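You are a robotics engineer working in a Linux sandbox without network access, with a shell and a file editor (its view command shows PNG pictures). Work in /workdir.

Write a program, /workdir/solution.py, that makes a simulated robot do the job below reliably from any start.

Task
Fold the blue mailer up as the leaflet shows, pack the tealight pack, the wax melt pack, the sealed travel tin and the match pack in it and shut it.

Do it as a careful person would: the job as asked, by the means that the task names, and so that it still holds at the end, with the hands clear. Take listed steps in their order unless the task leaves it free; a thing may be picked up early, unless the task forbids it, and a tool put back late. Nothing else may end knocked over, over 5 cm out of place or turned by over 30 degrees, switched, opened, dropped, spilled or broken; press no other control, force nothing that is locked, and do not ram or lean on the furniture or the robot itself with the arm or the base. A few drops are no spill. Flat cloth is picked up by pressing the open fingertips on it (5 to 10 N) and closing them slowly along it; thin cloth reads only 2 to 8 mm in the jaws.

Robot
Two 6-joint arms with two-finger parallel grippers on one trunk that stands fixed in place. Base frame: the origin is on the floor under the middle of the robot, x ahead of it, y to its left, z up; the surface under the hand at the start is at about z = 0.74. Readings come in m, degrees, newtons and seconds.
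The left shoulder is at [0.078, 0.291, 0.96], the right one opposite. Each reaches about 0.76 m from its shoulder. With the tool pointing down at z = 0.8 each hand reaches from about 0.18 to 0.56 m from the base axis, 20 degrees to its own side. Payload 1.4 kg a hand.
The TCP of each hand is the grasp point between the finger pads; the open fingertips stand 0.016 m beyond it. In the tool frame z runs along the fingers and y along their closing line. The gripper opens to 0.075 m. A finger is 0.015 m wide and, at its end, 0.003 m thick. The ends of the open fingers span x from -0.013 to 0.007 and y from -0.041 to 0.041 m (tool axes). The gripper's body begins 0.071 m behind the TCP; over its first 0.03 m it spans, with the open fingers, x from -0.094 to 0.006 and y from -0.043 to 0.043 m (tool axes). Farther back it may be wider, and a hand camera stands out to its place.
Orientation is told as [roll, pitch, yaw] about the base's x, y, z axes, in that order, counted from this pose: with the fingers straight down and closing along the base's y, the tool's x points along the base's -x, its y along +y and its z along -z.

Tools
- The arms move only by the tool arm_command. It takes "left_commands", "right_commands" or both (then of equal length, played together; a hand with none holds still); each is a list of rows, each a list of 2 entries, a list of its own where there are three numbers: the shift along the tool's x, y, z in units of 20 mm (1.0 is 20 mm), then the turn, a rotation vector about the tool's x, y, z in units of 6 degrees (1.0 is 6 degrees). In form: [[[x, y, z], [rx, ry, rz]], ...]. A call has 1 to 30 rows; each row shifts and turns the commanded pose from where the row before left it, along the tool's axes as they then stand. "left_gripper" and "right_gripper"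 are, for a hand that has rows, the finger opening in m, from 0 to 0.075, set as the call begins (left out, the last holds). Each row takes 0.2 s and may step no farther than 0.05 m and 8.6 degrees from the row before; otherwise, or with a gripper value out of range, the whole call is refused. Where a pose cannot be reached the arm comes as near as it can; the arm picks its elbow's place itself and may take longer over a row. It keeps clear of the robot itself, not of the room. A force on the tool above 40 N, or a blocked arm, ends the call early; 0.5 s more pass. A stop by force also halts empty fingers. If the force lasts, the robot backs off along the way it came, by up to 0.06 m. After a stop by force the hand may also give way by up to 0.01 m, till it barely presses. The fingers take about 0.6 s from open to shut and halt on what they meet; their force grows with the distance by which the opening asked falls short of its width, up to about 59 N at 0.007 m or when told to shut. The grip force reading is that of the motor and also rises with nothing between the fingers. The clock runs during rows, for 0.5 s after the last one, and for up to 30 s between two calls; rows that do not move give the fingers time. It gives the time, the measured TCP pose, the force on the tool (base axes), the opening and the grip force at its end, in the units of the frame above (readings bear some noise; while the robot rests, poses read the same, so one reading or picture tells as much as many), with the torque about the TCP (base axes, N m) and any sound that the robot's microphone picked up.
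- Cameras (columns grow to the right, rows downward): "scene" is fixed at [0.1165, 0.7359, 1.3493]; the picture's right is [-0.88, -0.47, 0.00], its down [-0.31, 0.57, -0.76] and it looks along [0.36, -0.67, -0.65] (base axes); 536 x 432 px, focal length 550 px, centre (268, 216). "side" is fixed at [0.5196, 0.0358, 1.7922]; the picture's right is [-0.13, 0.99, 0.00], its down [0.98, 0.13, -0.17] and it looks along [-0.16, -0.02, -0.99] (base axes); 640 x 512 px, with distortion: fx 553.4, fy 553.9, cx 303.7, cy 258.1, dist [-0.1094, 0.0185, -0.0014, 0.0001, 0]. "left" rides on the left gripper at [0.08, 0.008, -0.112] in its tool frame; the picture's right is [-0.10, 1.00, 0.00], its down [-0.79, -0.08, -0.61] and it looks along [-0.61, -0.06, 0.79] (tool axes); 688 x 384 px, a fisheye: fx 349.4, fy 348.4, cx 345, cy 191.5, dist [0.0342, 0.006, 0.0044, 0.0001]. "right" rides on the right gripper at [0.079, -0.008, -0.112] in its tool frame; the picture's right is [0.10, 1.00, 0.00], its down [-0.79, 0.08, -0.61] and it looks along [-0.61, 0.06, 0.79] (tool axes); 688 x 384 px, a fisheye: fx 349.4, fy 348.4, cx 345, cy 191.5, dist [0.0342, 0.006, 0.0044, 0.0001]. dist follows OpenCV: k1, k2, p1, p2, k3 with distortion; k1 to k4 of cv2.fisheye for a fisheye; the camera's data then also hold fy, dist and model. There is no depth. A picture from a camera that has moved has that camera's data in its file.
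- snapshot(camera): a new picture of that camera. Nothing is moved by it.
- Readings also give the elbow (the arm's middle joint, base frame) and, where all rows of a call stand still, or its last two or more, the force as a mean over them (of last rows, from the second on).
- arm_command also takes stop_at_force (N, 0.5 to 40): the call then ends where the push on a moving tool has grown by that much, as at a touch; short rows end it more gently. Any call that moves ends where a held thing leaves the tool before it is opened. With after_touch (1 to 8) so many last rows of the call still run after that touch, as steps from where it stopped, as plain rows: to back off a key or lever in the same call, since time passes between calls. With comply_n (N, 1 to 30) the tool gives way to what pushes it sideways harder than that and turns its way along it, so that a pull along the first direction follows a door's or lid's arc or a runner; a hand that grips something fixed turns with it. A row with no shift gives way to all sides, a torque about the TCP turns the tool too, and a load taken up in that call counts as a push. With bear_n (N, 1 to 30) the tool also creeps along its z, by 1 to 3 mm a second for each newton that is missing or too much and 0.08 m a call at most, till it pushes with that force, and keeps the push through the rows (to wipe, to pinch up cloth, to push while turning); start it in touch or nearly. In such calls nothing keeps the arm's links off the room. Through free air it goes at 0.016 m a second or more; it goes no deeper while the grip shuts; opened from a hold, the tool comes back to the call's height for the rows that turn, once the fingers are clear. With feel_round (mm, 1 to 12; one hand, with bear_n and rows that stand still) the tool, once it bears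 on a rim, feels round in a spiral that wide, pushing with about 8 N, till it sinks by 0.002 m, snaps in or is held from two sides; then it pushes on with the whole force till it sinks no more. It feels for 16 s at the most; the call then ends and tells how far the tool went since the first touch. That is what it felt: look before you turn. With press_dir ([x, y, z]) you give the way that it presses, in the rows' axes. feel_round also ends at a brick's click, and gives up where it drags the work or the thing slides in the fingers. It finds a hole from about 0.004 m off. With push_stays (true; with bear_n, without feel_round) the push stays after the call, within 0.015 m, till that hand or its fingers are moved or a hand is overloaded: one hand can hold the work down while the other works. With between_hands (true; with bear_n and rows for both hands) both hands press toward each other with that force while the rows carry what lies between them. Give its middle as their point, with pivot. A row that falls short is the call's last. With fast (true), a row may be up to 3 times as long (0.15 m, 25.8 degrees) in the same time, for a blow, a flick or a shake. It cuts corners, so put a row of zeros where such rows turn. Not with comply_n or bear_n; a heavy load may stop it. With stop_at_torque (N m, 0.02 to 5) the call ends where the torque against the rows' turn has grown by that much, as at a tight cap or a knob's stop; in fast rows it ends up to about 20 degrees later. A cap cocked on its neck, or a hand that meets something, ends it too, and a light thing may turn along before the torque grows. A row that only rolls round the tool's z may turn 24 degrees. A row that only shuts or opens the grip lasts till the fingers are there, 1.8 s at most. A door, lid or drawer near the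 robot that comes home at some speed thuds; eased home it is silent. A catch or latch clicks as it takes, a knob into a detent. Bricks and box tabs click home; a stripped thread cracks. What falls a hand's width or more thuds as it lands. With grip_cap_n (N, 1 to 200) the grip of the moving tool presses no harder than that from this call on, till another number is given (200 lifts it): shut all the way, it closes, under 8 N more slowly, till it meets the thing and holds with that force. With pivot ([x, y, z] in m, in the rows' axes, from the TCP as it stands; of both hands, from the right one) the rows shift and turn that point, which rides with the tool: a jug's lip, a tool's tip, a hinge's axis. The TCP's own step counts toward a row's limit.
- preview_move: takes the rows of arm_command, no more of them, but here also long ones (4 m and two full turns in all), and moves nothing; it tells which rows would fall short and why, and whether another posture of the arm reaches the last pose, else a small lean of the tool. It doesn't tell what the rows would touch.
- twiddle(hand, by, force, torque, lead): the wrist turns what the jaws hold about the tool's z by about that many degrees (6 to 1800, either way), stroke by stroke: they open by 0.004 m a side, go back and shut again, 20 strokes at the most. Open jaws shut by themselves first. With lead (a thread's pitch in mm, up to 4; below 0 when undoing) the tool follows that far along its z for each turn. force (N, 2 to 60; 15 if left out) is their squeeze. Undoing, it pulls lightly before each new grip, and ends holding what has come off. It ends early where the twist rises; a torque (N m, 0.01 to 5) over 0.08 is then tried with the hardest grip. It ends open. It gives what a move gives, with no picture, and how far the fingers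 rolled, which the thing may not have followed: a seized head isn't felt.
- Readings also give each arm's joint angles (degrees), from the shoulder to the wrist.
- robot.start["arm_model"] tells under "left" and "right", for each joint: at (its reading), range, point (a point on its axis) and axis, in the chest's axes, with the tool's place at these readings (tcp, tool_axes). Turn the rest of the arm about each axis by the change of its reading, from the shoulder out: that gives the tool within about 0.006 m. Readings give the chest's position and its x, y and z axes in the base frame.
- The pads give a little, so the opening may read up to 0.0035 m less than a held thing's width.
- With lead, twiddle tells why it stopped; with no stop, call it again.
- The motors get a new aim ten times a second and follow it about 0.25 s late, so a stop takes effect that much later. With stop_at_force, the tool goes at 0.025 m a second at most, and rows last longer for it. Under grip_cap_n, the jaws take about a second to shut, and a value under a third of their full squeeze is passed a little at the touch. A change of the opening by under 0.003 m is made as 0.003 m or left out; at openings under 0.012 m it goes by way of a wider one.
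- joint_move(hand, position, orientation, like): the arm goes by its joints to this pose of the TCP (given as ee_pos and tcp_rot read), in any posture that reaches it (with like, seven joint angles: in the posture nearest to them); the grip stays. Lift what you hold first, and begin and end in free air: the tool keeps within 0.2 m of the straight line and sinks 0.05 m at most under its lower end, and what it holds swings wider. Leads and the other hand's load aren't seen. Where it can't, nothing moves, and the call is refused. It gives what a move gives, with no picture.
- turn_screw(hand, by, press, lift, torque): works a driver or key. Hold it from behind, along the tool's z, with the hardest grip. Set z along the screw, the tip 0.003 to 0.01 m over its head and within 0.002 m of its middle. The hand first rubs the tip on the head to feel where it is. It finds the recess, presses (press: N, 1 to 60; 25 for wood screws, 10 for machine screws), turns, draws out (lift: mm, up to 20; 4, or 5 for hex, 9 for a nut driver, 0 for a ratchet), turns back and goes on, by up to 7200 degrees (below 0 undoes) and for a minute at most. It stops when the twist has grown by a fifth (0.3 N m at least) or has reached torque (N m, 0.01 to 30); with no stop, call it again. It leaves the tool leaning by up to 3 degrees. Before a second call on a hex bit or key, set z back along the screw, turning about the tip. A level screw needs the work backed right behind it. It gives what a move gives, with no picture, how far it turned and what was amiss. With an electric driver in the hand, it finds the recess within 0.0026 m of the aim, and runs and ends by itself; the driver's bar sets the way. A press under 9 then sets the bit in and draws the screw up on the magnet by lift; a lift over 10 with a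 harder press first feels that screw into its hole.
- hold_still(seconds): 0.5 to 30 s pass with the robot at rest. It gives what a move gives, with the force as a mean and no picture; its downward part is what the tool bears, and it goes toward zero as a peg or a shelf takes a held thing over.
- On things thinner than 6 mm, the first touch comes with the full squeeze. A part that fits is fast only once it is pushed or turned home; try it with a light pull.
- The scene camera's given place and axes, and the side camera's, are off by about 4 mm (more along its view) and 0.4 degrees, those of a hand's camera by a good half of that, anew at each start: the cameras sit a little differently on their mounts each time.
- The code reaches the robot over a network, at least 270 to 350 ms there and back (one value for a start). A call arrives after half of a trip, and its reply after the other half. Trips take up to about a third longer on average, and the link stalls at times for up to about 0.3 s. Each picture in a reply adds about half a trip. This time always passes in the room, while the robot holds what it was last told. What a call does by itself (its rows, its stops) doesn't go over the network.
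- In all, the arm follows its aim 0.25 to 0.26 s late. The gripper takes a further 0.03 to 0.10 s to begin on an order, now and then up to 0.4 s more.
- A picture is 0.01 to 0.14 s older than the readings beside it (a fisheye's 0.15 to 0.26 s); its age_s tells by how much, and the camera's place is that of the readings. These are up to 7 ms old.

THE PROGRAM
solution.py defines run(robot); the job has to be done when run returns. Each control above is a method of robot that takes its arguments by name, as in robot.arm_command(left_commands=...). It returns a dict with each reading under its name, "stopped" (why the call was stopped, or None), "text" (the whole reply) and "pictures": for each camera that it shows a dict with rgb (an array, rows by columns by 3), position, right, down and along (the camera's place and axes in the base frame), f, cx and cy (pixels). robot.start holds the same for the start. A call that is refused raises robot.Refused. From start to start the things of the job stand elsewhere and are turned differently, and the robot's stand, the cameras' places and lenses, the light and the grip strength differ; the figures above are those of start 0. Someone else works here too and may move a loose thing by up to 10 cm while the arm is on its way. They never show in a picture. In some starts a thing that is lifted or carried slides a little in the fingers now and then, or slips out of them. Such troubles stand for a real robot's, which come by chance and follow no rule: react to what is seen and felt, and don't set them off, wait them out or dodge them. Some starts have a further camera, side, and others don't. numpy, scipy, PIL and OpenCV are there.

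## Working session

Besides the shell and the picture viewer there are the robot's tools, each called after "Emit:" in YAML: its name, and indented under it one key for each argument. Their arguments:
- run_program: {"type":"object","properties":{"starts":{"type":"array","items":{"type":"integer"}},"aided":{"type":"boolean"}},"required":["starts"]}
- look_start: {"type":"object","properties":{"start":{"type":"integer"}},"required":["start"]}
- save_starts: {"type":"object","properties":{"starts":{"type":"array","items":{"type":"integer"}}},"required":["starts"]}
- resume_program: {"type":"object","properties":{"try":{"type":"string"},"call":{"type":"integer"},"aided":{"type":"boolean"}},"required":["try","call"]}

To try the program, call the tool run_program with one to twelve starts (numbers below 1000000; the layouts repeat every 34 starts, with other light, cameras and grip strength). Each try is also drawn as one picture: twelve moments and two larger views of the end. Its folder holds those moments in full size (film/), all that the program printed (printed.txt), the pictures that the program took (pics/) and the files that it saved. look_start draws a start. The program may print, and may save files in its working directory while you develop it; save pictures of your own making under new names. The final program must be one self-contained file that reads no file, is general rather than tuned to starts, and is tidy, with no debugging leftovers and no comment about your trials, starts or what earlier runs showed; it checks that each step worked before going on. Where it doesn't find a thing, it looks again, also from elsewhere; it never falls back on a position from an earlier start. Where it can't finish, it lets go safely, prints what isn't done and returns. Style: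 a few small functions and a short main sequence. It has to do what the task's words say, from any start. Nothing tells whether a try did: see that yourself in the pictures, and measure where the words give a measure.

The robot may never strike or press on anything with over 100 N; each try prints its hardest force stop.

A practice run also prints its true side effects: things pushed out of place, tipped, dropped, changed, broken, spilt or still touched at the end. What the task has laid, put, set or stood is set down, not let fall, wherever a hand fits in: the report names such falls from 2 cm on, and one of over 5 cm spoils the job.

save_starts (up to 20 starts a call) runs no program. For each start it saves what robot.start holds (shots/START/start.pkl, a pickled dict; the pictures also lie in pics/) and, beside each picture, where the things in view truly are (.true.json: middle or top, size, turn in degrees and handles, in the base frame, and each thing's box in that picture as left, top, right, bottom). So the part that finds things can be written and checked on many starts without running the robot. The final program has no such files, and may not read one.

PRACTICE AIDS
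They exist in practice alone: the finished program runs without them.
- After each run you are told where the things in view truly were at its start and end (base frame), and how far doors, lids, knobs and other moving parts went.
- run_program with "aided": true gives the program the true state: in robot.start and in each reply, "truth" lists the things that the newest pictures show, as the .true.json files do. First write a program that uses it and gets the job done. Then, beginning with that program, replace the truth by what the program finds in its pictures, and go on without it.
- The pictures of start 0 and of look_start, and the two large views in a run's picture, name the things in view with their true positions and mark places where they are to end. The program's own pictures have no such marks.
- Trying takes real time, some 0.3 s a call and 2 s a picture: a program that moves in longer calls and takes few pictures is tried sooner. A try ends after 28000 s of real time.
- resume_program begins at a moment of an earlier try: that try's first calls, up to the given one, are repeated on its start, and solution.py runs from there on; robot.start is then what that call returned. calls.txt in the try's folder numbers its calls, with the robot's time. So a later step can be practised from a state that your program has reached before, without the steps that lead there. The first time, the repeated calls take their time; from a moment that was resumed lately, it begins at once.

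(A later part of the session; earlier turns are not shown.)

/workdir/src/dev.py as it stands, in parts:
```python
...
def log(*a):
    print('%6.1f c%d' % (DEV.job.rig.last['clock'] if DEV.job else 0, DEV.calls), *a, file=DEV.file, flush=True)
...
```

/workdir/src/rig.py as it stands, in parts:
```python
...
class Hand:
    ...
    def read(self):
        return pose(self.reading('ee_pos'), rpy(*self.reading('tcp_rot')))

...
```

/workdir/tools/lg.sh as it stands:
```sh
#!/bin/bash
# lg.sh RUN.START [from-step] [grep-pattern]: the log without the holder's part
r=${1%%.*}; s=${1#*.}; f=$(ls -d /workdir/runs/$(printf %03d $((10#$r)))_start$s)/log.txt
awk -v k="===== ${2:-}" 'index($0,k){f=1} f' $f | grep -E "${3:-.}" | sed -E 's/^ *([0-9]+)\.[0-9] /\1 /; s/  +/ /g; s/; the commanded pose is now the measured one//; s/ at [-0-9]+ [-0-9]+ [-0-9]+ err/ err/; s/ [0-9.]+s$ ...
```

```bash
cd /workdir; cat /tmp/e4.py; cat tools/logs.py; cat src/see.py
```

```text
import sys; sys.path.insert(0,'/workdir/tools')
from dry import *
job=make(0.39,-0.06,-8,far=0.61,lid=9); job.sides(lid_side(job), -SIGN[lid_side(job)]); push_back_wall(job)
import sys,glob,pickle; sys.path.insert(0,'/workdir/src'); sys.path.insert(0,'/workdir/tools')
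from base import *
from mont import mont
def folder(run):
    run,_,start=str(run).partition('.')
    return sorted(glob.glob('/workdir/runs/%s%s'%('*' if run=='-' else '%03d_'%int(run),'start'+start if start else '*')))[-1]
def entry(run,i):
    L=pickle.load(open(folder(run)+'/log_%03d.pkl'%i,'rb'))
    if L['pic']['rgb'].ndim<3: L['pic']['rgb']=cv2.imdecode(L['pic']['rgb'],1)[...,::-1].copy()
    return L
if __name__=='__main__':
    # logs.py cols scale RUN:i,j RUN:k-l ...
    a=sys.argv; ims=[];lab=[]
    for spec in a[3:]:
        run,idx=spec.split(':')
        for part in idx.split(','):
            r=[int(v) for v in part.split('-')]
            for i in range(r[0],r[-1]+1):
                L=entry(run,i); ims.append(L['pic']['rgb'][...,::-1]); lab.append(f"{run}:{i} {L['tag'].split('/')[-1]}")
    mont(ims,int(a[1]),'/workdir/view/a.png',float(a[2]),lab)
from base import *
from blank import *

SLOTS = [[(sx * 84, sy * 18.5), (sx * 84, sy * 43.5), (sx * 89, sy * 43.5), (sx * 89, sy * 18.5)][::sx * sy] for sx in (-1, 1) for sy in (-1, 1)]


def edge_samples(spacing=4.0):
    """Points along every panel's outline: panel number, point, direction of the edge."""
    rows = []
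    for k, (name, panel) in enumerate(PANELS.items()):
        for outline in [panel[3]] + (SLOTS if name == 'base' else []):
            for a, b in zip(np.array(outline, float), np.roll(outline, -1, 0)):
                n = int(np.linalg.norm(b - a) / spacing)
                rows += [[k, *(a + (b - a) * (i + 0.5) / n) / 1000, CARD / 2, *unit(b - a), 0] for i in range(n)]
    rows = np.array(rows)
    return rows[:, 0].astype(int), rows[:, 1:4], rows[:, 4:]


def rim_samples():
    """The corners of every panel, and enough points between them to follow a fisheye's bend."""
    rows = np.array([[k, *(a + (b - a) * s) / 1000, CARD / 2] for k, panel in enumerate(PANELS.values())
                     for a, b in zip(np.array(panel[3], float), np.roll(panel[3], -1, 0))
                     for s in np.linspace(0, 1, 1 + int(np.linalg.norm(b - a) / 25), endpoint=False)])
    return rows[:, 0].astype(int), rows[:, 1:]


def panel_masks():
    masks = np.zeros((len(PANELS), 900, 900), np.uint8)
    for mask, (name, panel) in zip(masks, PANELS.items()):
        for outline, value in [(panel[3], 1)] + [(s, 0) for s in SLOTS if name == 'base']:
            cv2.fillPoly(mask, [np.int32((np.array(outline) + (225, 140)) * 32)], value, shift=4)
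    return masks


EDGE_PANEL, EDGE_POINT, EDGE_ALONG = edge_samples()
RIM_PANEL, RIM_POINT = rim_samples()
COMPASS = np.array([f(np.arange(24) * np.pi / 12) for f in (np.cos, np.sin)])
MASKS = panel_masks()


def cast(frames, origin, rays):
    """For rays from origin: the number of the first panel met (-1: none) and how far along the ray it is."""
    first, depth = np.full(len(rays), -1), np.full(len(rays), np.inf)
    for k, T in enumerate(frames):
        o, d = T[:3, :3].T @ (origin - T[:3, 3]), rays @ T[:3, :3]
        t = (CARD / 2 - o[2]) / (d[:, 2] + 1e-12)
        cell = np.clip((o[:2] + t[:, None] * d[:, :2] + (0.225, 0.14)) * 2000 + 0.5, 0, 899).astype(int)
        hit = (t > 0) & (t < depth) & (MASKS[k, cell[:, 1], cell[:, 0]] > 0)
        first[hit], depth[hit] = k, t[hit]
    return first, depth


def frames_of(M, angles):
    return np.array([M @ T for T in panel_poses(angles).values()])


def carried(frames, points):
    return np.einsum('nij,nj->ni', frames[:, :3, :3], points) + frames[:, :3, 3]


def camera_pose(pic):
    return pose(pic['position'], Rot.from_matrix(np.array([pic['right'], pic['down'], pic['along']]).T).as_matrix())


def posed(pic, C):
    return dict(pic, position=C[:3, 3], right=C[:3, 0], down=C[:3, 1], along=C[:3, 2])


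def sample(image, uv):
    uv = uv.astype(np.float32)
    return cv2.remap(image, uv[..., 0], uv[..., 1], cv2.INTER_LINEAR, borderMode=cv2.BORDER_REPLICATE)


def blueness(rgb):
    rgb = rgb.astype(np.float32)
    return (rgb[..., 2] - rgb[..., 0]) / (rgb[..., 2] + rgb[..., 0] + 12)


def find_edges(pic, frames, reach):
    """Seeks the blank's visible outline in a picture, up to reach pixels from where the model puts it."""
    F, eye = frames[EDGE_PANEL], np.asarray(pic['position'])
    P, along, normal = carried(F, EDGE_POINT), carried(F, EDGE_ALONG) - F[:, :3, 3], F[:, :3, 2]
    out = np.cross(P - eye, along)
    out *= (np.sign(np.sum(out * np.cross(along, normal), 1)) / (np.linalg.norm(out, axis=1) + 1e-12))[:, None]
    face = np.sign(np.sum(out * normal, 1))[:, None] * CARD / 2
    own, near = cast(frames, eye, P - 0.0012 * out - eye)
    behind, _ = cast(frames, eye, P + 0.002 * out - eye)
    P = P + face * normal
    uv = project(pic, P)
    t = project(pic, P + 0.001 * along) - uv
    n = np.c_[t[:, 1], -t[:, 0]] / (np.linalg.norm(t, axis=1, keepdims=True) + 1e-9)
    n *= np.sign(np.sum(n * (project(pic, P + 0.001 * out) - uv), 1))[:, None]
    h, w = pic['rgb'].shape[:2]
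    ok = (own == EDGE_PANEL) & (behind < 0) & (uv > 3).all(1) & (uv < (w - 4, h - 4)).all(1) & ((P - eye) @ pic['along'] > 0.02)
    if ok.sum() < 5:
        return None
    i = np.flatnonzero(ok)
    s = np.arange(-reach - 3, reach + 3.1, 0.5)
    side = np.c_[n[i, 1], -n[i, 0]][:, None]
    line = uv[i, None] + s[None, :, None] * n[i, None]
    rgb = sum(sample(pic['rgb'], line + d * side).astype(np.float32) for d in (-1, 0, 1)) / 3
    blue, red = blueness(rgb), rgb[..., 0]
    fall = (blue[:, 2:-10] - blue[:, 10:-2]) * (blue[:, :-12] > 0.06) * (blue[:, 12:] < -0.03) * (red[:, 12:] > 50)
    j = np.argmax(fall * np.exp(-0.25 * (s[6:-6] / reach) ** 2), 1)
    rows = np.arange(len(i))[:, None]
    window = (rgb[..., 0] - 0.5 * rgb[..., 2])[rows, j[:, None] + np.arange(13)]
    low, high = window[:, :6].min(1, keepdims=True), window[:, 7:].max(1, keepdims=True)
    rise = np.clip((window - low) / (high - low + 1e-6), 0, 1)
    rise[np.arange(13) < np.argmin(window[:, :6], 1)[:, None]] = 0
    rise[np.arange(13) > 7 + np.argmax(window[:, 7:], 1)[:, None]] = 1
    offset = s[6 + j] + 3.25 - 0.5 * rise.sum(1)
    good = fall[rows[:, 0], j] > 0.12
    i, offset = i[good], offset[good]
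    return dict(panel=EDGE_PANEL[i], point=EDGE_POINT[i] + face[i] * [0, 0, 1], uv=uv[i] + offset[:, None] * n[i], normal=n[i], sought=int(ok.sum()))


def edge_misfit(pic, frames, e):
    return np.sum((project(pic, carried(frames[e['panel']], e['point'])) - e['uv']) * e['normal'], 1)


def twist(x):
    return pose(x[:3], cv2.Rodrigues(x[3:6])[0])


def find_tip(pic, guess):
    """The pixel of the dark fingertip's apex near guess, or None."""
    u, v = np.int32(guess) - (24, 22)
    light = cv2.resize(pic['rgb'][v:v + 50, u:u + 48].max(2).astype(np.float32), None, fx=4, fy=4, interpolation=cv2.INTER_CUBIC)
    finger, ground = np.percentile(light[150:], 15), np.median(light[:30])
    if ground < 1.5 * finger + 10:
        return None
    _, labels = cv2.connectedComponents(np.uint8(light < (finger + ground) / 2))
    rows, cols = np.nonzero(labels == np.argmax(np.bincount(labels[-1], minlength=2)[1:]) + 1)
    if len(rows) < 800 or rows.min() < 8:
        return None
    top = rows < rows.min() + 10
    return np.array([u + (cols[top].mean() + 0.5) / 4 - 0.5, v + rows.min() / 4 - 0.5])


def tints(rgb):
    """Each pixel's redness and blueness, counted from the table's."""
    light = np.log(cv2.GaussianBlur(rgb, (3, 3), 0).astype(np.float32) + 6)
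    red, blue = light[..., 0] - light[..., 1], light[..., 2] - light[..., 1]
    wood = (rgb.max(2) > 70) & (abs(red - 0.1) < 0.17) & (abs(blue + 0.21) < 0.12)
    if wood.sum() < 500:
        return red - 0.09, blue + 0.19
    return red - np.median(red[wood]), blue - np.median(blue[wood])


def card_map(pic):
    """At a third of the size: 1 where a picture shows blue card, -1 where it shows the table, 0 where there is no telling."""
    rgb = pic['rgb']
    red, blue = tints(rgb)
    other = np.float32((rgb.max(2) > 75) & (blue - red < 0.12) & (blue > -0.17) & (abs(red - 0.07) < 0.17))
    for finger in pic.get('fingers', ()):
        cv2.fillConvexPoly(other, cv2.convexHull(np.int32(finger)), 0)
    card = (red < -0.2) & (blue > 0.22) & (rgb.max(2) > 25)
    return cv2.resize(card - other, (rgb.shape[1] // 3, rgb.shape[0] // 3), interpolation=cv2.INTER_AREA)


def cover(pic, shown, frames):
    """How much blue card the model's silhouette covers in a picture, less all else that it covers."""
    mask = np.zeros(shown.shape, np.uint8)
    uv = np.int32(np.clip((project(pic, carried(frames[RIM_PANEL], RIM_POINT)) - 1) / 3, -900, 900) * 16)
    for outline in np.split(uv, np.flatnonzero(np.diff(RIM_PANEL)) + 1):
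        cv2.fillPoly(mask, [outline], 1, shift=4)
    return float(shown[mask > 0].sum())


def climb(score, start, steps, halvings=3):
    """Pattern search for the highest score."""
    best, top = np.array(start, float), score(start)
    for level in range(halvings):
        for _ in range(12):
            before = top
            for step in np.vstack([np.diag(steps), -np.diag(steps)]) / 2 ** level:
                value = score(best + step)
                if value > top:
                    best, top = best + step, value
            if top == before:
                break
    return top, best


def on_table(pic, uv, z=TABLE):
    """The point at height z that a pixel shows."""
    ahead = np.asarray(pic['position']) + np.asarray(pic['along']) * min(0.5, (pic['position'][2] - z) / max(0.2, -pic['along'][2]))
    return least_squares(lambda p: project(pic, [*p, z]) - uv, ahead[:2], x_scale=0.01, max_nfev=30).x


def find_mailer(pics, angles):
    """The mailer's place, sought over the whole table."""
    maps = [card_map(pic) for pic in pics]
    grid = np.array([(x, y, TABLE) for x in np.arange(0.14, 0.72, 0.01) for y in np.arange(-0.45, 0.46, 0.01)])
    blue = sum(cv2.remap(m, *np.float32((project(pic, grid) - 1) / 3).T[:, None], cv2.INTER_LINEAR)[0] for pic, m in zip(pics, maps)) > 0.5
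    if blue.sum() < 120:
        return None
    shape = frames_of(np.eye(4), angles)
    centre = carried(shape[RIM_PANEL], RIM_POINT).mean(0) * (1, 1, 0)

    def score(p):
        frames = lying(p) @ pose(-centre) @ shape
        return sum(cover(pic, m, frames) for pic, m in zip(pics, maps))
    middle = np.median(grid[blue, :2], 0)
    seeds = [climb(score, [*middle, yaw], (0.02, 0.02, 0.15), 1) for yaw in np.arange(12) * np.pi / 6]
    best = climb(score, max(seeds, key=lambda s: s[0])[1], (0.01, 0.01, 0.06))[1]
    return np.array([*apply(lying(best), -centre)[:2], best[2]])


def item_mask(rgb, name):
    red, blue = tints(rgb)
    mask = {'tealight pack': lambda: (red + 1.2 * np.maximum(blue, 0) < -0.1) & (blue > -0.55),
            'wax melt pack': lambda: (blue > 0.21) & (red > -0.025) & (red < 0.35),
            'sealed travel tin': lambda: (blue < -0.17) & (red > -0.1) & (red < 0.14 - 0.2 * blue),
            'match pack': lambda: red > 0.24 - 0.3 * np.minimum(blue, 0)}[name]() & (rgb.max(2) > 25)
    if name == TIN:
        gleam = (rgb[..., :2].min(2) > 240) & (cv2.dilate(np.uint8(mask), np.ones((25, 25))) > 0)
        mask |= gleam & (np.median(rgb[..., 1]) < 205)
    return cv2.morphologyEx(cv2.medianBlur(np.uint8(mask), 3), cv2.MORPH_CLOSE, np.ones((3, 3)))


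def item_points(name):
    length, width, height = ITEMS[name]
    if name == TIN:
        rim = COMPASS.T * width / 2
    else:
        rim = np.array([(x * length / 2, y * width / 2) for x in (-1, 0, 1) for y in (-1, 0, 1)])
    return np.array([(*p, z) for p in rim for z in (0, height)]) / 1000


def lying(place, z=TABLE):
    return pose([place[0], place[1], z], turn([0, 0, 1], np.degrees(place[2])))


def lightness(pic, name, T):
    """How light a pack's top is against the table round it; cups of the same tint are darker."""
    top = np.array([(x, y, 1) for x in np.linspace(-0.35, 0.35, 7) for y in np.linspace(-0.3, 0.3, 5)]) * ITEMS[name] / 1000
    ring = np.c_[COMPASS.T * 0.06, np.zeros(24)]
    top, ring = (sample(pic['rgb'], project(pic, apply(T, P))[None])[0].max(1) for P in (top, ring))
    return np.percentile(top, 60) / (np.percentile(ring, 60) + 1)


def find_item(pic, name, known=None, floor=TABLE):
    """Fits an item's outline to each patch of its colour. Gives (misfit, place) for each, the best first.
    Only near its known place may it be dark, as in the hand's shadow."""
    count, labels, stats, centres = cv2.connectedComponentsWithStats(item_mask(pic['rgb'], name))
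    points, found = item_points(name), []
    for k in sorted(range(1, count), key=lambda k: -stats[k, 4])[:6]:
        centre = on_table(pic, centres[k], floor + 0.012)
        if stats[k, 4] < 50 or not (0.1 < centre[0] < 0.85 and abs(centre[1]) < 0.65):
            continue
        seen = (np.argwhere(labels == k)[:, ::-1] @ COMPASS).max(0) + 0.3

        def misfit(place):
            return (project(pic, apply(lying(place, floor), points)) @ COMPASS).max(0) - seen
        size = np.mean(seen + np.roll(seen, 12))
        fits = [least_squares(misfit, [*centre, yaw], x_scale=(0.01, 0.01, 0.3), loss='soft_l1', max_nfev=20) for yaw in (0.1, 1.1, 2.1)[:1 if name == TIN else 3]]
        fit = min(fits, key=lambda f: f.cost)
        if name == TIN or (known is not None and np.linalg.norm(fit.x[:2] - known[:2]) < 0.04) or lightness(pic, name, lying(fit.x, floor)) > 0.93:
            found.append((max(0, np.mean(abs(fit.fun)) - 0.3) / size, fit.x))
    return sorted(found, key=lambda f: f[0])
```

```bash
cd /workdir; W=190 tools/lg.sh 63.9 fold_ears 'LOOK|PEEK|=====|WITHDRAW|felt' | head -50; W=150 tools/lg.sh 63.6 lay_out | sed -n 1,40p | grep -E 'ITEM|set_down'
```

```text
254 c140 ===== fold_ears
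260 c145 #52 LOOK hover n538 ag0.98 err -4 2 0 bearR=-10(-32)
276 c154 #55 LOOK face_robot n523 ag0.97 err -4 1 -0 back=89(89) bearR=-10(-32)
282 c159 #58 LOOK hover n455 ag0.98 err -4 1 -0 front=86(82)
296 c164 felt bear 10>19.3 T0.1
300 c165 felt bear 70>60.8 T1.1
303 c166 felt bear 126>129.9 T2.3
305 c167 felt bear 145>158.9 T2.4
314 c173 #61 LOOK fold_ear n259 ag0.95 err -4 1 0 front=92(90) bearL=93(99) wingL=-18(0)
323 c175 felt fear 35>33.6 T1.1
325 c176 felt fear 95>100.1 T1.2
328 c177 felt fear 145>150.2 T0.3
336 c183 #64 LOOK fold_ear n261 ag0.98 err -5 1 0 back=89(80) fearL=82(96) bearL=93(99)
347 c191 #67 LOOK hover n294 ag0.94 err -5 1 0 front=92(82) fearL=82(96) bearL=93(99)
361 c196 felt bear 10>25.3 T-0.2
365 c197 felt bear 70>69.0 T-0.1
368 c198 felt bear 130>129.9 T0.3
370 c199 felt bear 145>148.7 T0.5
380 c205 #70 LOOK fold_ear n254 ag0.94 err -5 1 0 front=90(90) fearL=81(96) bearL=93(99) bearR=90(-40) wingR=-14(0)
388 c207 felt fear 35>31.4 T1.3
391 c208 felt fear 95>102.7 T1.2
393 c209 felt fear 145>150.4 T0.4
401 c215 #73 LOOK fold_ear n254 ag0.96 err -6 1 0 back=89(82) fearL=81(96) bearL=93(99) fearR=88(96)
401 c215 ===== fold_sides
408 c220 #76 LOOK fold_sides n228 ag0.97 err -5 2 0 back=89(82) fearL=82(96) bearL=93(99) fearR=88(96)
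417 c226 #79 LOOK right_back n319 ag0.91 err -5 1 0 fearL=82(96) bearL=93(99) bearR=91(-34) wingR=-15(1)
432 c234 #82 LOOK roll_side n258 ag0.98 err -6 0 0 fearL=82(96) bearL=93(99) outerR=41(42) topR=9(8) innerR=7(6) fearR=88(96) wingR=-15(1)
468 c252 #85 LOOK fold_sides n226 ag0.98 err -5 1 0 fearL=82(96) bearL=94(99) outerR=90(90) topR=80(80) innerR=99(99) fearR=90(90) wingR=-15(1)
481 c260 #88 LOOK hover n316 ag0.95 err -4 2 0 fearL=82(96) wingL=-20(0)
500 c271 #91 LOOK roll_side n205 ag0.96 err -6 2 1 outerL=44(42) topL=8(8) innerL=7(7) fearL=82(96) bearL=94(99)
569 c298 !! WITHDRAW a side wall does not click home
569 c299 #92 PEEK failed err -5 -0 1 front=91(90) back=89(?) lid=-10(?) outerL=90(52) topL=68(40) innerL=100(67) fearL=82(90) bearL=94(?) wingL=-20(0) outerR=90(90) topR=80(80) innerR=99(99)
586 c311 #96 LOOK regain n555 ag0.97 err -4 1 -0 topL=94(39) innerL=104(66) fearL=82(90) wingR=-15(1)
599 c320 #101 LOOK hover n298 ag0.98 err -5 1 -1 topL=95(39) innerL=98(66) fearL=82(90) wingL=-20(0) wingR=-15(1)
623 c330 !! WITHDRAW stopped in row 11 (left hand): the force on the tool passed its limit 
623 c331 #102 PEEK failed err -10 3 1 front=90(89) back=86(?) lid=-13(?) outerL=47(50) topL=95(43) innerL=98(79) fearL=82(96) bearL=94(102) wingL=-20(0) outerR=93(90) topR=80(80) innerR=99(9
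639 c343 #106 LOOK regain n577 ag0.97 err -5 2 0 outerL=44(46) topL=61(40) innerL=106(67) fearL=82(91) outerR=94(90) wingR=-10(1)
653 c352 #111 LOOK hover n251 ag0.98 err -5 1 0 topL=61(40) innerL=106(67) fearL=82(91) wingL=-20(0) outerR=94(90) wingR=-9(1)
677 c362 !! WITHDRAW stopped in row 12 (left hand): the force on the tool passed its limit 
677 c363 #112 PEEK failed err -10 2 1 front=90(90) back=89(?) lid=-14(?) outerL=44(37) topL=61(51) innerL=106(73) fearL=82(94) bearL=94(90) wingL=-20(0) outerR=94(90) topR=79(80) innerR=99(9
694 c375 #116 LOOK regain n598 ag0.97 err -5 2 0 outerL=39(40) topL=49(40) innerL=102(67) fearL=82(94) wingR=-4(1)
707 c384 #121 LOOK hover n302 ag0.99 err -5 1 -0 topL=49(40) innerL=102(67) fearL=82(94) wingL=-19(0) wingR=-3(1)
731 c394 !! WITHDRAW stopped in row 13 (left hand): the force on the tool passed its limit 
731 c395 #122 PEEK failed err -10 3 1 front=90(89) back=90(?) lid=-14(?) tuck=2(?) outerL=39(36) topL=49(52) innerL=102(74) fearL=82(94) bearL=93(89) wingL=-19(0) outerR=93(90) topR=78(80) i
748 c406 #125 PEEK failed err -10 3 1 front=90(?) back=90(?) lid=-14(?) tuck=2(?) outerL=39(40) topL=49(40) innerL=102(67) fearL=82(94) bearL=93(?) wingL=-19(?) outerR=93(90) topR=78(80) inn
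66 c44 #24 ITEM come_over | match 423 -238 135 err -6 2 1
83 c51 #25 ITEM come_over | sealed 214 -151 6 err -10 -4 86
97 c56 set_down | R -198 -290 19 e 1 1 13 F -2.0 -0.4 -7.4 w49.8
99 c57 set_down | R -201 -290 13 e -2 1 8 F -0.6 -0.2 -2.6 w58.7
102 c60 #26 ITEM put_aside | sealed 368 -303 -0 err -8 1 -83
107 c63 #27 ITEM come_over | match unseen (in view at [0.416, -0.316, 0.748])
110 c65 #28 ITEM seek_items | match unseen (in view at [0.416, -0.316, 0.748])
112 c67 #29 ITEM seek_items | match unseen (in view at [0.416, -0.316, 0.748])
115 c69 #30 ITEM seek_items | match unseen (in view at [0.416, -0.316, 0.748])
119 c71 #31 ITEM seek_items | match unseen (in view at [0.416, -0.316, 0.748])
122 c73 #32 ITEM seek_items | match unseen (in view at [0.416, -0.316, 0.748])
126 c75 #33 ITEM seek_items | match unseen (in view at [0.416, -0.316, 0.748])
126 c79 #37 ITEM seek_items | match 409 -312 -30 err -7 4 3
132 c81 #38 ITEM come_over | match unseen (in view at [0.416, -0.316, 0.748])
134 c83 #39 ITEM seek_items | match unseen (in view at [0.416, -0.316, 0.748])
137 c85 #40 ITEM seek_items | match unseen (in view at [0.416, -0.316, 0.748])
```

```bash
cd /workdir; python3 tools/logs.py 2 1 63.6:25,26,27,28 63.9:68,69; W=170 tools/lg.sh 63.9 fold_ears | sed -n '/c191/,/c205/p' | sed -E 's/\| L [^|]*//'
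```

```text
347 c191 #67 LOOK hover n294 ag0.94 err -5 1 0 front=92(82) fearL=82(96) bearL=93(99)
351 c192 pinch 
353 c193 pinch 
355 c194 bear 
358 c195 fold_ear | R 128 114 39 e 14 17 25 F -7.1 1.3 -7.2 w0.0
361 c196 sweep | R 133 46 12 e -2 -12 -4 F 0.7 0.0 0.3 w0.0
361 c196 felt bear 10>25.3 T-0.2
365 c197 sweep | R 113 19 16 e 2 -2 -3 F 0.6 -0.8 1.3 w0.0
365 c197 felt bear 70>69.0 T-0.1
368 c198 sweep | R 66 22 21 e -0 -1 2 F 0.0 0.5 -1.4 w0.0
368 c198 felt bear 130>129.9 T0.3
370 c199 sweep | R 55 31 22 e -3 1 3 F -0.3 0.3 -0.9 w0.0
370 c199 felt bear 145>148.7 T0.5
372 c200 fold_ear | R 38 62 33 e -9 15 16 F -0.5 1.0 -1.7 w0.0
380 c202 fold_ear | R 160 26 68 e -3 1 -0 F 1.0 -1.7 2.2 w0.0
380 c205 #70 LOOK fold_ear n254 ag0.94 err -5 1 0 front=90(90) fearL=81(96) bearL=93(99) bearR=90(-40) wingR=-14(0)
```

View /workdir/view/a.png

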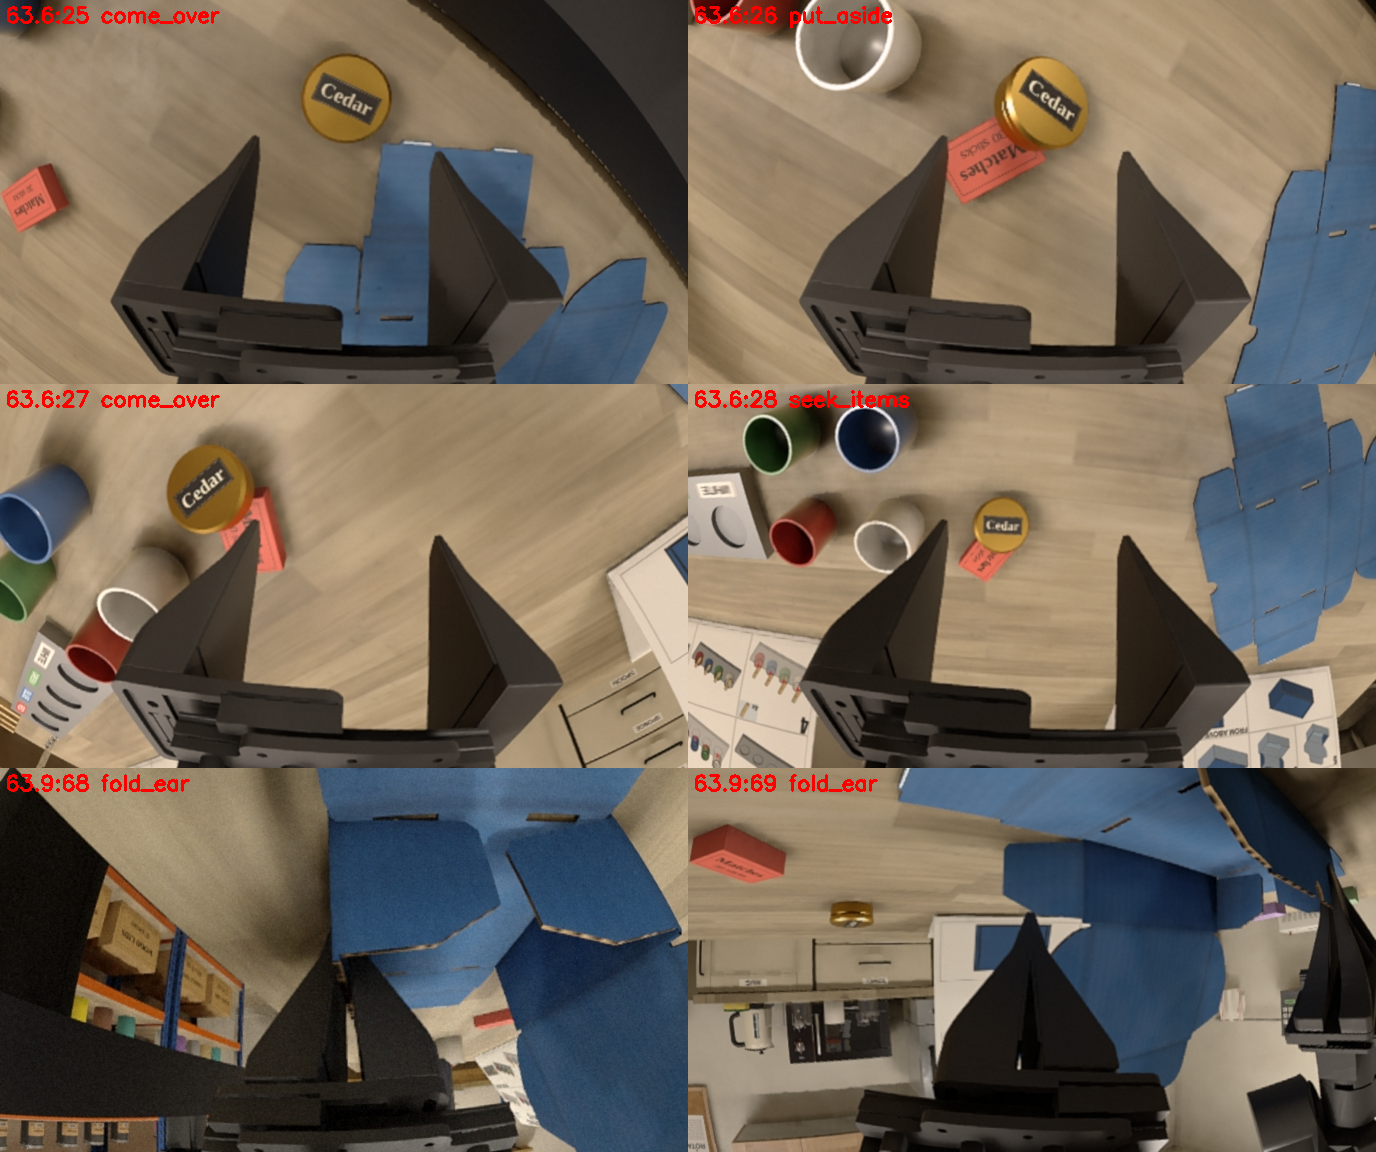

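```bash
cd /workdir; W=150 tools/lg.sh 63.6 lay_out | sed -n 1,14p; cat tools/ed.py; grep -n "PANELS\|panel_pose" tools/model.py | head
```

```text
63 c42 ===== lay_out
66 c43 fly | R -119 -260 74 e -1 1 1 F -0.2 0.1 0.0 w74.9
66 c44 #24 ITEM come_over | match 423 -238 135 err -6 2 1
69 c45 pick | R -113 -262 7 e 1 1 3 F 0.2 0.0 -1.6 w62.0
75 c46 pick | R -114 -263 4 e -0 0 0 F 0.0 -0.0 -0.1 w0.0
77 c47 pick | R -114 -263 4 e -0 0 0 F 0.0 -0.1 -0.1 w74.9
78 c48 pick | R -115 -262 69 e -2 1 -4 F -0.0 -0.4 1.8 w74.9
81 c49 fly | R -281 -265 174 e 3 -1 -0 F -0.1 0.0 -0.3 w74.9
83 c50 fly | R -220 -79 70 e -1 -1 1 F -0.1 0.2 0.1 w74.9
83 c51 #25 ITEM come_over | sealed 214 -151 6 err -10 -4 86
86 c52 pick | R -246 -80 7 e 1 -2 2 F -0.7 0.4 -1.1 w74.9
90 c53 pick | R -248 -78 5 e -1 0 1 F 0.0 -0.0 -0.0 w49.5
92 c54 put_aside | R -249 -78 43 e -0 -0 -3 F 0.7 -0.1 1.5 w49.5
94 c55 fly | R -198 -290 45 e 1 1 0 F -0.3 -0.3 0.0 w49.5
def sub(f,*pairs):
    f='/workdir/src/'+f+'.py' if '/' not in f else f; s=open(f).read()
    for a,b in zip(pairs[::2],pairs[1::2]):
        assert s.count(a)==1,(f,a,s.count(a)); s=s.replace(a,b)
    open(f,'w').write(s)
32:    Ps=panel_poses(ang); out=[]
33:    for n,(_,_,_,o) in PANELS.items():
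```

```bash
cd /workdir; W=170 tools/lg.sh 63.9 fold_sides | sed -n '/c226/,/c298/p' | awk '{ if ($2<"c253") sub(/\| L [^|]*/,""); else sub(/\| R [^|]*/,""); print}' | cut -c1-130
```

```text
417 c226 #79 LOOK right_back n319 ag0.91 err -5 1 0 fearL=82(96) bearL=93(99) bearR=91(-34) wingR=-15(1)
423 c227 roll_side | R 264 -16 51 e -1 -1 1 F 0.4 -0.4 0.2 w0.0
425 c228 heel 
427 c229 roll_side | R 188 -17 7 e 3 -2 -3 F -0.1 0.4 0.2 w0.0
430 c230 bear 
432 c231 roll_side | R 160 -17 71 e -4 -2 2 F 0.2 -0.6 1.7 w0.0
432 c234 #82 LOOK roll_side n258 ag0.98 err -6 0 0 fearL=82(96) bearL=93(99) outerR=41(42) topR=9(8) innerR=7(6) fearR=88(96) wing
437 c235 roll_side | R 80 -18 67 e 1 -3 2 F -1.6 0.9 -4.0 w46.3
440 c236 roll_side | R 74 -16 33 e -1 -1 3 F 0.9 0.3 -3.9 w46.3
442 c237 latch_side | R 80 -15 29 e 1 -0 5 F -0.4 1.1 -5.0 w31.9
443 c238 latch_side | R 80 -16 16 e -0 -1 2 F 0.1 0.5 -5.3 w31.9
445 c239 latch_side | R 90 -16 17 e 2 -1 5 F -0.6 1.3 -3.4 w8.6
446 c240 latch_side | R 89 -16 17 e -1 -1 3 F -0.3 0.9 -1.9 w13.7
448 c241 latch_side | R 90 -16 16 e 0 -1 2 F -0.5 0.8 -1.9 w8.6
452 c242 latch_side | R 90 -17 17 e 0 -2 5 F 0.2 1.3 -21.5 w8.6
455 c243 latch_side | R 91 -15 16 e 1 -0 4 F -0.3 0.9 -2.6 w8.6
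456 c244 latch_side | R 91 -14 17 e 1 1 3 F -0.2 0.6 -1.6 w13.7
458 c245 latch_side | R 91 -15 16 e 1 0 2 F -0.3 0.5 -1.5 w9.1
458 c246 !! latch_side heard: click, click
461 c246 latch_side | R 91 -16 13 e 1 -1 1 F 0.5 0.1 -18.6 w9.4
464 c247 latch_side | R 90 -16 12 e -0 -1 -0 F -0.0 -0.1 0.1 w9.1
466 c248 latch_side | R 91 -16 11 e 1 -1 -1 F 0.0 -0.0 0.2 w35.3
468 c249 latch_side | R 119 -16 109 e -1 -1 -1 F -0.1 -0.2 0.3 w35.3
468 c252 #85 LOOK fold_sides n226 ag0.98 err -5 1 0 fearL=82(96) bearL=94(99) outerR=90(90) topR=80(80) innerR=99(99) fearR=90(90)
472 c253 let_go | L -50 -57 27 e -2 2 2 F 0.5 0.1 -1.5 w2.2
474 c254 let_go | L -51 -57 27 e -3 2 2 F 0.4 0.1 -1.3 w40.3
476 c255 let_go | L -51 -59 91 e -3 -0 -4 F -0.8 -0.3 1.6 w40.3
478 c256 stand_by | L 172 -39 111 e 2 1 1 F -0.5 -0.0 -0.7 w40.3
481 c257 hover 
481 c260 #88 LOOK hover n316 ag0.95 err -4 2 0 fearL=82(96) wingL=-20(0)
485 c261 pinch 
487 c262 pinch 
489 c263 bear 
491 c264 roll_side | L 267 -15 50 e 2 -0 -0 F -0.5 0.1 -0.2 w0.0 
493 c265 heel 
495 c266 roll_side | L 187 -17 7 e 2 -2 -3 F -0.3 0.4 0.2 w0.0
498 c267 bear 
500 c268 roll_side | L 161 -16 71 e -4 -1 2 F -0.4 -0.2 1.2 w0.0 
500 c271 #91 LOOK roll_side n205 ag0.96 err -6 2 1 outerL=44(42) topL=8(8) innerL=7(7) fearL=82(96) bearL=94(99)
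505 c272 roll_side | L 81 -17 69 e 2 -2 3 F -2.4 1.5 -5.1 w45.6 
508 c273 roll_side | L 74 -16 30 e -1 -1 0 F 1.2 0.4 -3.0 w45.6 
509 c274 latch_side | L 80 -16 29 e 1 -1 5 F -0.7 1.8 -5.2 w31.9 
511 c275 latch_side | L 80 -17 13 e 0 -2 -1 F -0.0 0.4 -4.0 w31.7 
513 c276 latch_side | L 91 -16 12 e 3 -1 0 F -0.4 0.3 -0.8 w8.4 
515 c277 latch_side | L 89 -16 12 e -1 -1 -2 F 0.3 -0.6 1.1 w13.4 
517 c278 latch_side | L 91 -16 13 e 1 -1 -1 F 0.2 -0.5 0.9 w8.6 
520 c279 latch_side | L 90 -18 11 e -0 -3 -1 F -0.3 0.9 -18.1 w8.6 
523 c280 latch_side | L 91 -16 13 e 1 -1 1 F 0.0 0.1 -0.7 w8.6 
524 c281 latch_side | L 89 -16 13 e -1 -1 -1 F 0.4 -0.5 0.8 w13.9 
526 c282 latch_side | L 91 -16 13 e 1 -1 -1 F 0.1 -0.4 0.4 w8.6 
529 c283 latch_side | L 89 -18 12 e -1 -3 -0 F -0.4 1.1 -18.5 w8.6 
533 c284 latch_side | L 91 -16 13 e 1 -1 1 F -0.1 0.1 -0.8 w8.6 
534 c285 latch_side | L 90 -16 13 e 0 -1 -1 F 0.3 -0.4 0.4 w13.9 
535 c286 latch_side | L 91 -16 14 e 1 -1 -0 F 0.1 -0.3 0.2 w9.1 
539 c287 latch_side | L 92 -23 1 e 2 -8 -11 F 0.8 -1.5 -16.3 w9.1 
543 c288 latch_side | L 91 -19 4 e 1 -4 -8 F 1.3 -2.6 5.2 w9.1 
545 c289 latch_side | L 93 -19 5 e 3 -4 -9 F 1.2 -2.6 5.4 w14.4 
546 c290 latch_side | L 92 -19 6 e 2 -4 -8 F 1.0 -2.0 4.5 w9.4 
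550 c291 latch_side | L 91 -23 2 e 1 -8 -10 F 0.9 -1.1 -16.9 w9.4 
554 c292 latch_side | L 92 -22 4 e 2 -7 -8 F 1.2 -1.5 4.3 w9.4 
555 c293 latch_side | L 91 -19 10 e 1 -4 -4 F 0.9 -0.8 2.4 w14.4 
557 c294 latch_side | L 92 -19 10 e 2 -4 -4 F 0.6 -0.9 2.3 w8.6 
561 c295 latch_side | L 92 -23 6 e 2 -8 -6 F 0.0 0.2 -24.1 w8.6 
565 c296 latch_side | L 92 -19 9 e 2 -4 -3 F 0.4 -0.3 1.0 w8.6 
567 c297 latch_side | L 92 -18 10 e 2 -3 -2 F 0.4 -0.2 0.8 w34.8 
569 c298 latch_side | L 122 -15 108 e 2 -0 -2 F 0.2 -0.7 1.2 w34.6 
```

```bash
cd /workdir; cat > /tmp/latch.py <<'E'
import sys,glob,re
for run in sys.argv[1:]:
  for d in sorted(glob.glob('/workdir/runs/%03d_start*'%int(run))):
    L=open(d+'/log.txt').read().split('\n'); out=[]; cur=None
    for l in L:
        if 'latch_side' in l and 'heard' in l: cur.append('<'+str(l.count('click'))+'>')
        elif 'latch_side' in l and '|' in l:
            parts=[p.split() for p in l.split('|')[1:]]; p=[q for q in parts if float(q[1])>0][0]
            if cur is None: cur=[p[0]]; out.append(cur)
            if float(p[11])<-12: cur.append('(x%s y%s z%s F%s %s)'%(p[1],p[2],p[3],p[11][1:-2],p[12]))
        elif 'LOOK' in l or 'WITHDRAW' in l: cur=None
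    for c in out: print(d.split('/')[-1],' '.join(c))
E
python3 /tmp/latch.py 60 61 63
```

```text
060_start7 R (x88 y-20 z9 F17 w9.0) <2> (x88 y-22 z3 F13 w9.4)
060_start7 L (x91 y-14 z9 F15 w9.2) <2> (x90 y-17 z3 F12 w9.4)
061_start0 L (x90 y-16 z15 F19 w8.8) <2> (x90 y-19 z5 F14 w9.3)
061_start0 R (x91 y-20 z12 F19 w8.6) <2> (x91 y-22 z7 F16 w9.2)
061_start1 R (x92 y-16 z12 F18 w8.7) <2> (x92 y-18 z5 F14 w9.3)
061_start1 L (x103 y4 z69 F25 w31.6) (x102 y3 z64 F31 w31.3) (x85 y6 z67 F28 w0.0) (x93 y6 z68 F28 w13.3) (x90 y6 z68 F27 w6.1)
061_start1 L (x90 y-16 z16 F20 w8.7) <2> (x90 y-16 z12 F18 w9.3)
061_start10 R (x90 y-18 z12 F18 w8.6) <2> (x90 y-18 z10 F18 w9.1)
061_start10 L (x91 y-19 z9 F16 w8.6) <2> (x90 y-20 z8 F16 w9.1)
061_start14 L (x86 y-19 z11 F17 w8.7) <2> (x86 y-19 z8 F15 w9.1)
061_start14 R (x89 y-17 z14 F19 w8.7) <2> (x89 y-17 z10 F16 w9.1)
061_start16 R <2> (x91 y-18 z11 F18 w9.2)
061_start16 L <2> (x90 y-19 z12 F19 w9.3)
061_start18 L (x87 y-18 z16 F21 w8.7) <2> (x87 y-20 z8 F16 w9.2)
061_start18 R (x91 y-18 z10 F17 w8.7) <2> (x90 y-18 z8 F15 w9.2)
061_start24 L (x91 y-17 z13 F19 w8.6) <2> (x91 y-17 z11 F17 w9.3)
061_start24 R (x91 y-15 z13 F18 w8.6) <2> (x92 y-15 z11 F17 w9.3)
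061_start5 R (x87 y-17 z12 F18 w8.8) <2> (x87 y-21 z3 F13 w9.4)
061_start5 L <2> (x90 y-20 z11 F18 w9.2)
061_start7 R (x87 y-19 z10 F17 w9.2) <2>
061_start7 L <2> (x89 y-16 z11 F17 w9.2)
063_start9 R (x90 y-17 z17 F21 w8.6) <2> (x91 y-16 z13 F18 w9.4)
063_start9 L (x90 y-18 z11 F18 w8.6) (x89 y-18 z12 F18 w8.6) (x92 y-23 z1 F16 w9.1) (x91 y-23 z2 F16 w9.4) (x92 y-23 z6 F24 w8.6)
063_start9 L (x75 y-12 z59 F22 w31.7) (x74 y-13 z56 F29 w31.9) (x79 y-12 z59 F29 w10.6) (x77 y-12 z60 F27 w14.6) (x78 y-12 z59 F27 w10.8)
063_start9 L (x79 y-13 z57 F21 w31.9) (x78 y-13 z56 F28 w31.9) (x91 y-12 z57 F27 w9.8) (x87 y-13 z57 F26 w14.2) (x89 y-12 z57 F26 w10.1)
063_start9 L (x78 y-12 z56 F20 w32.2) (x77 y-13 z55 F27 w32.4) (x88 y-11 z56 F25 w10.1) (x87 y-11 z56 F24 w14.2) (x89 y-11 z56 F24 w10.1)
```

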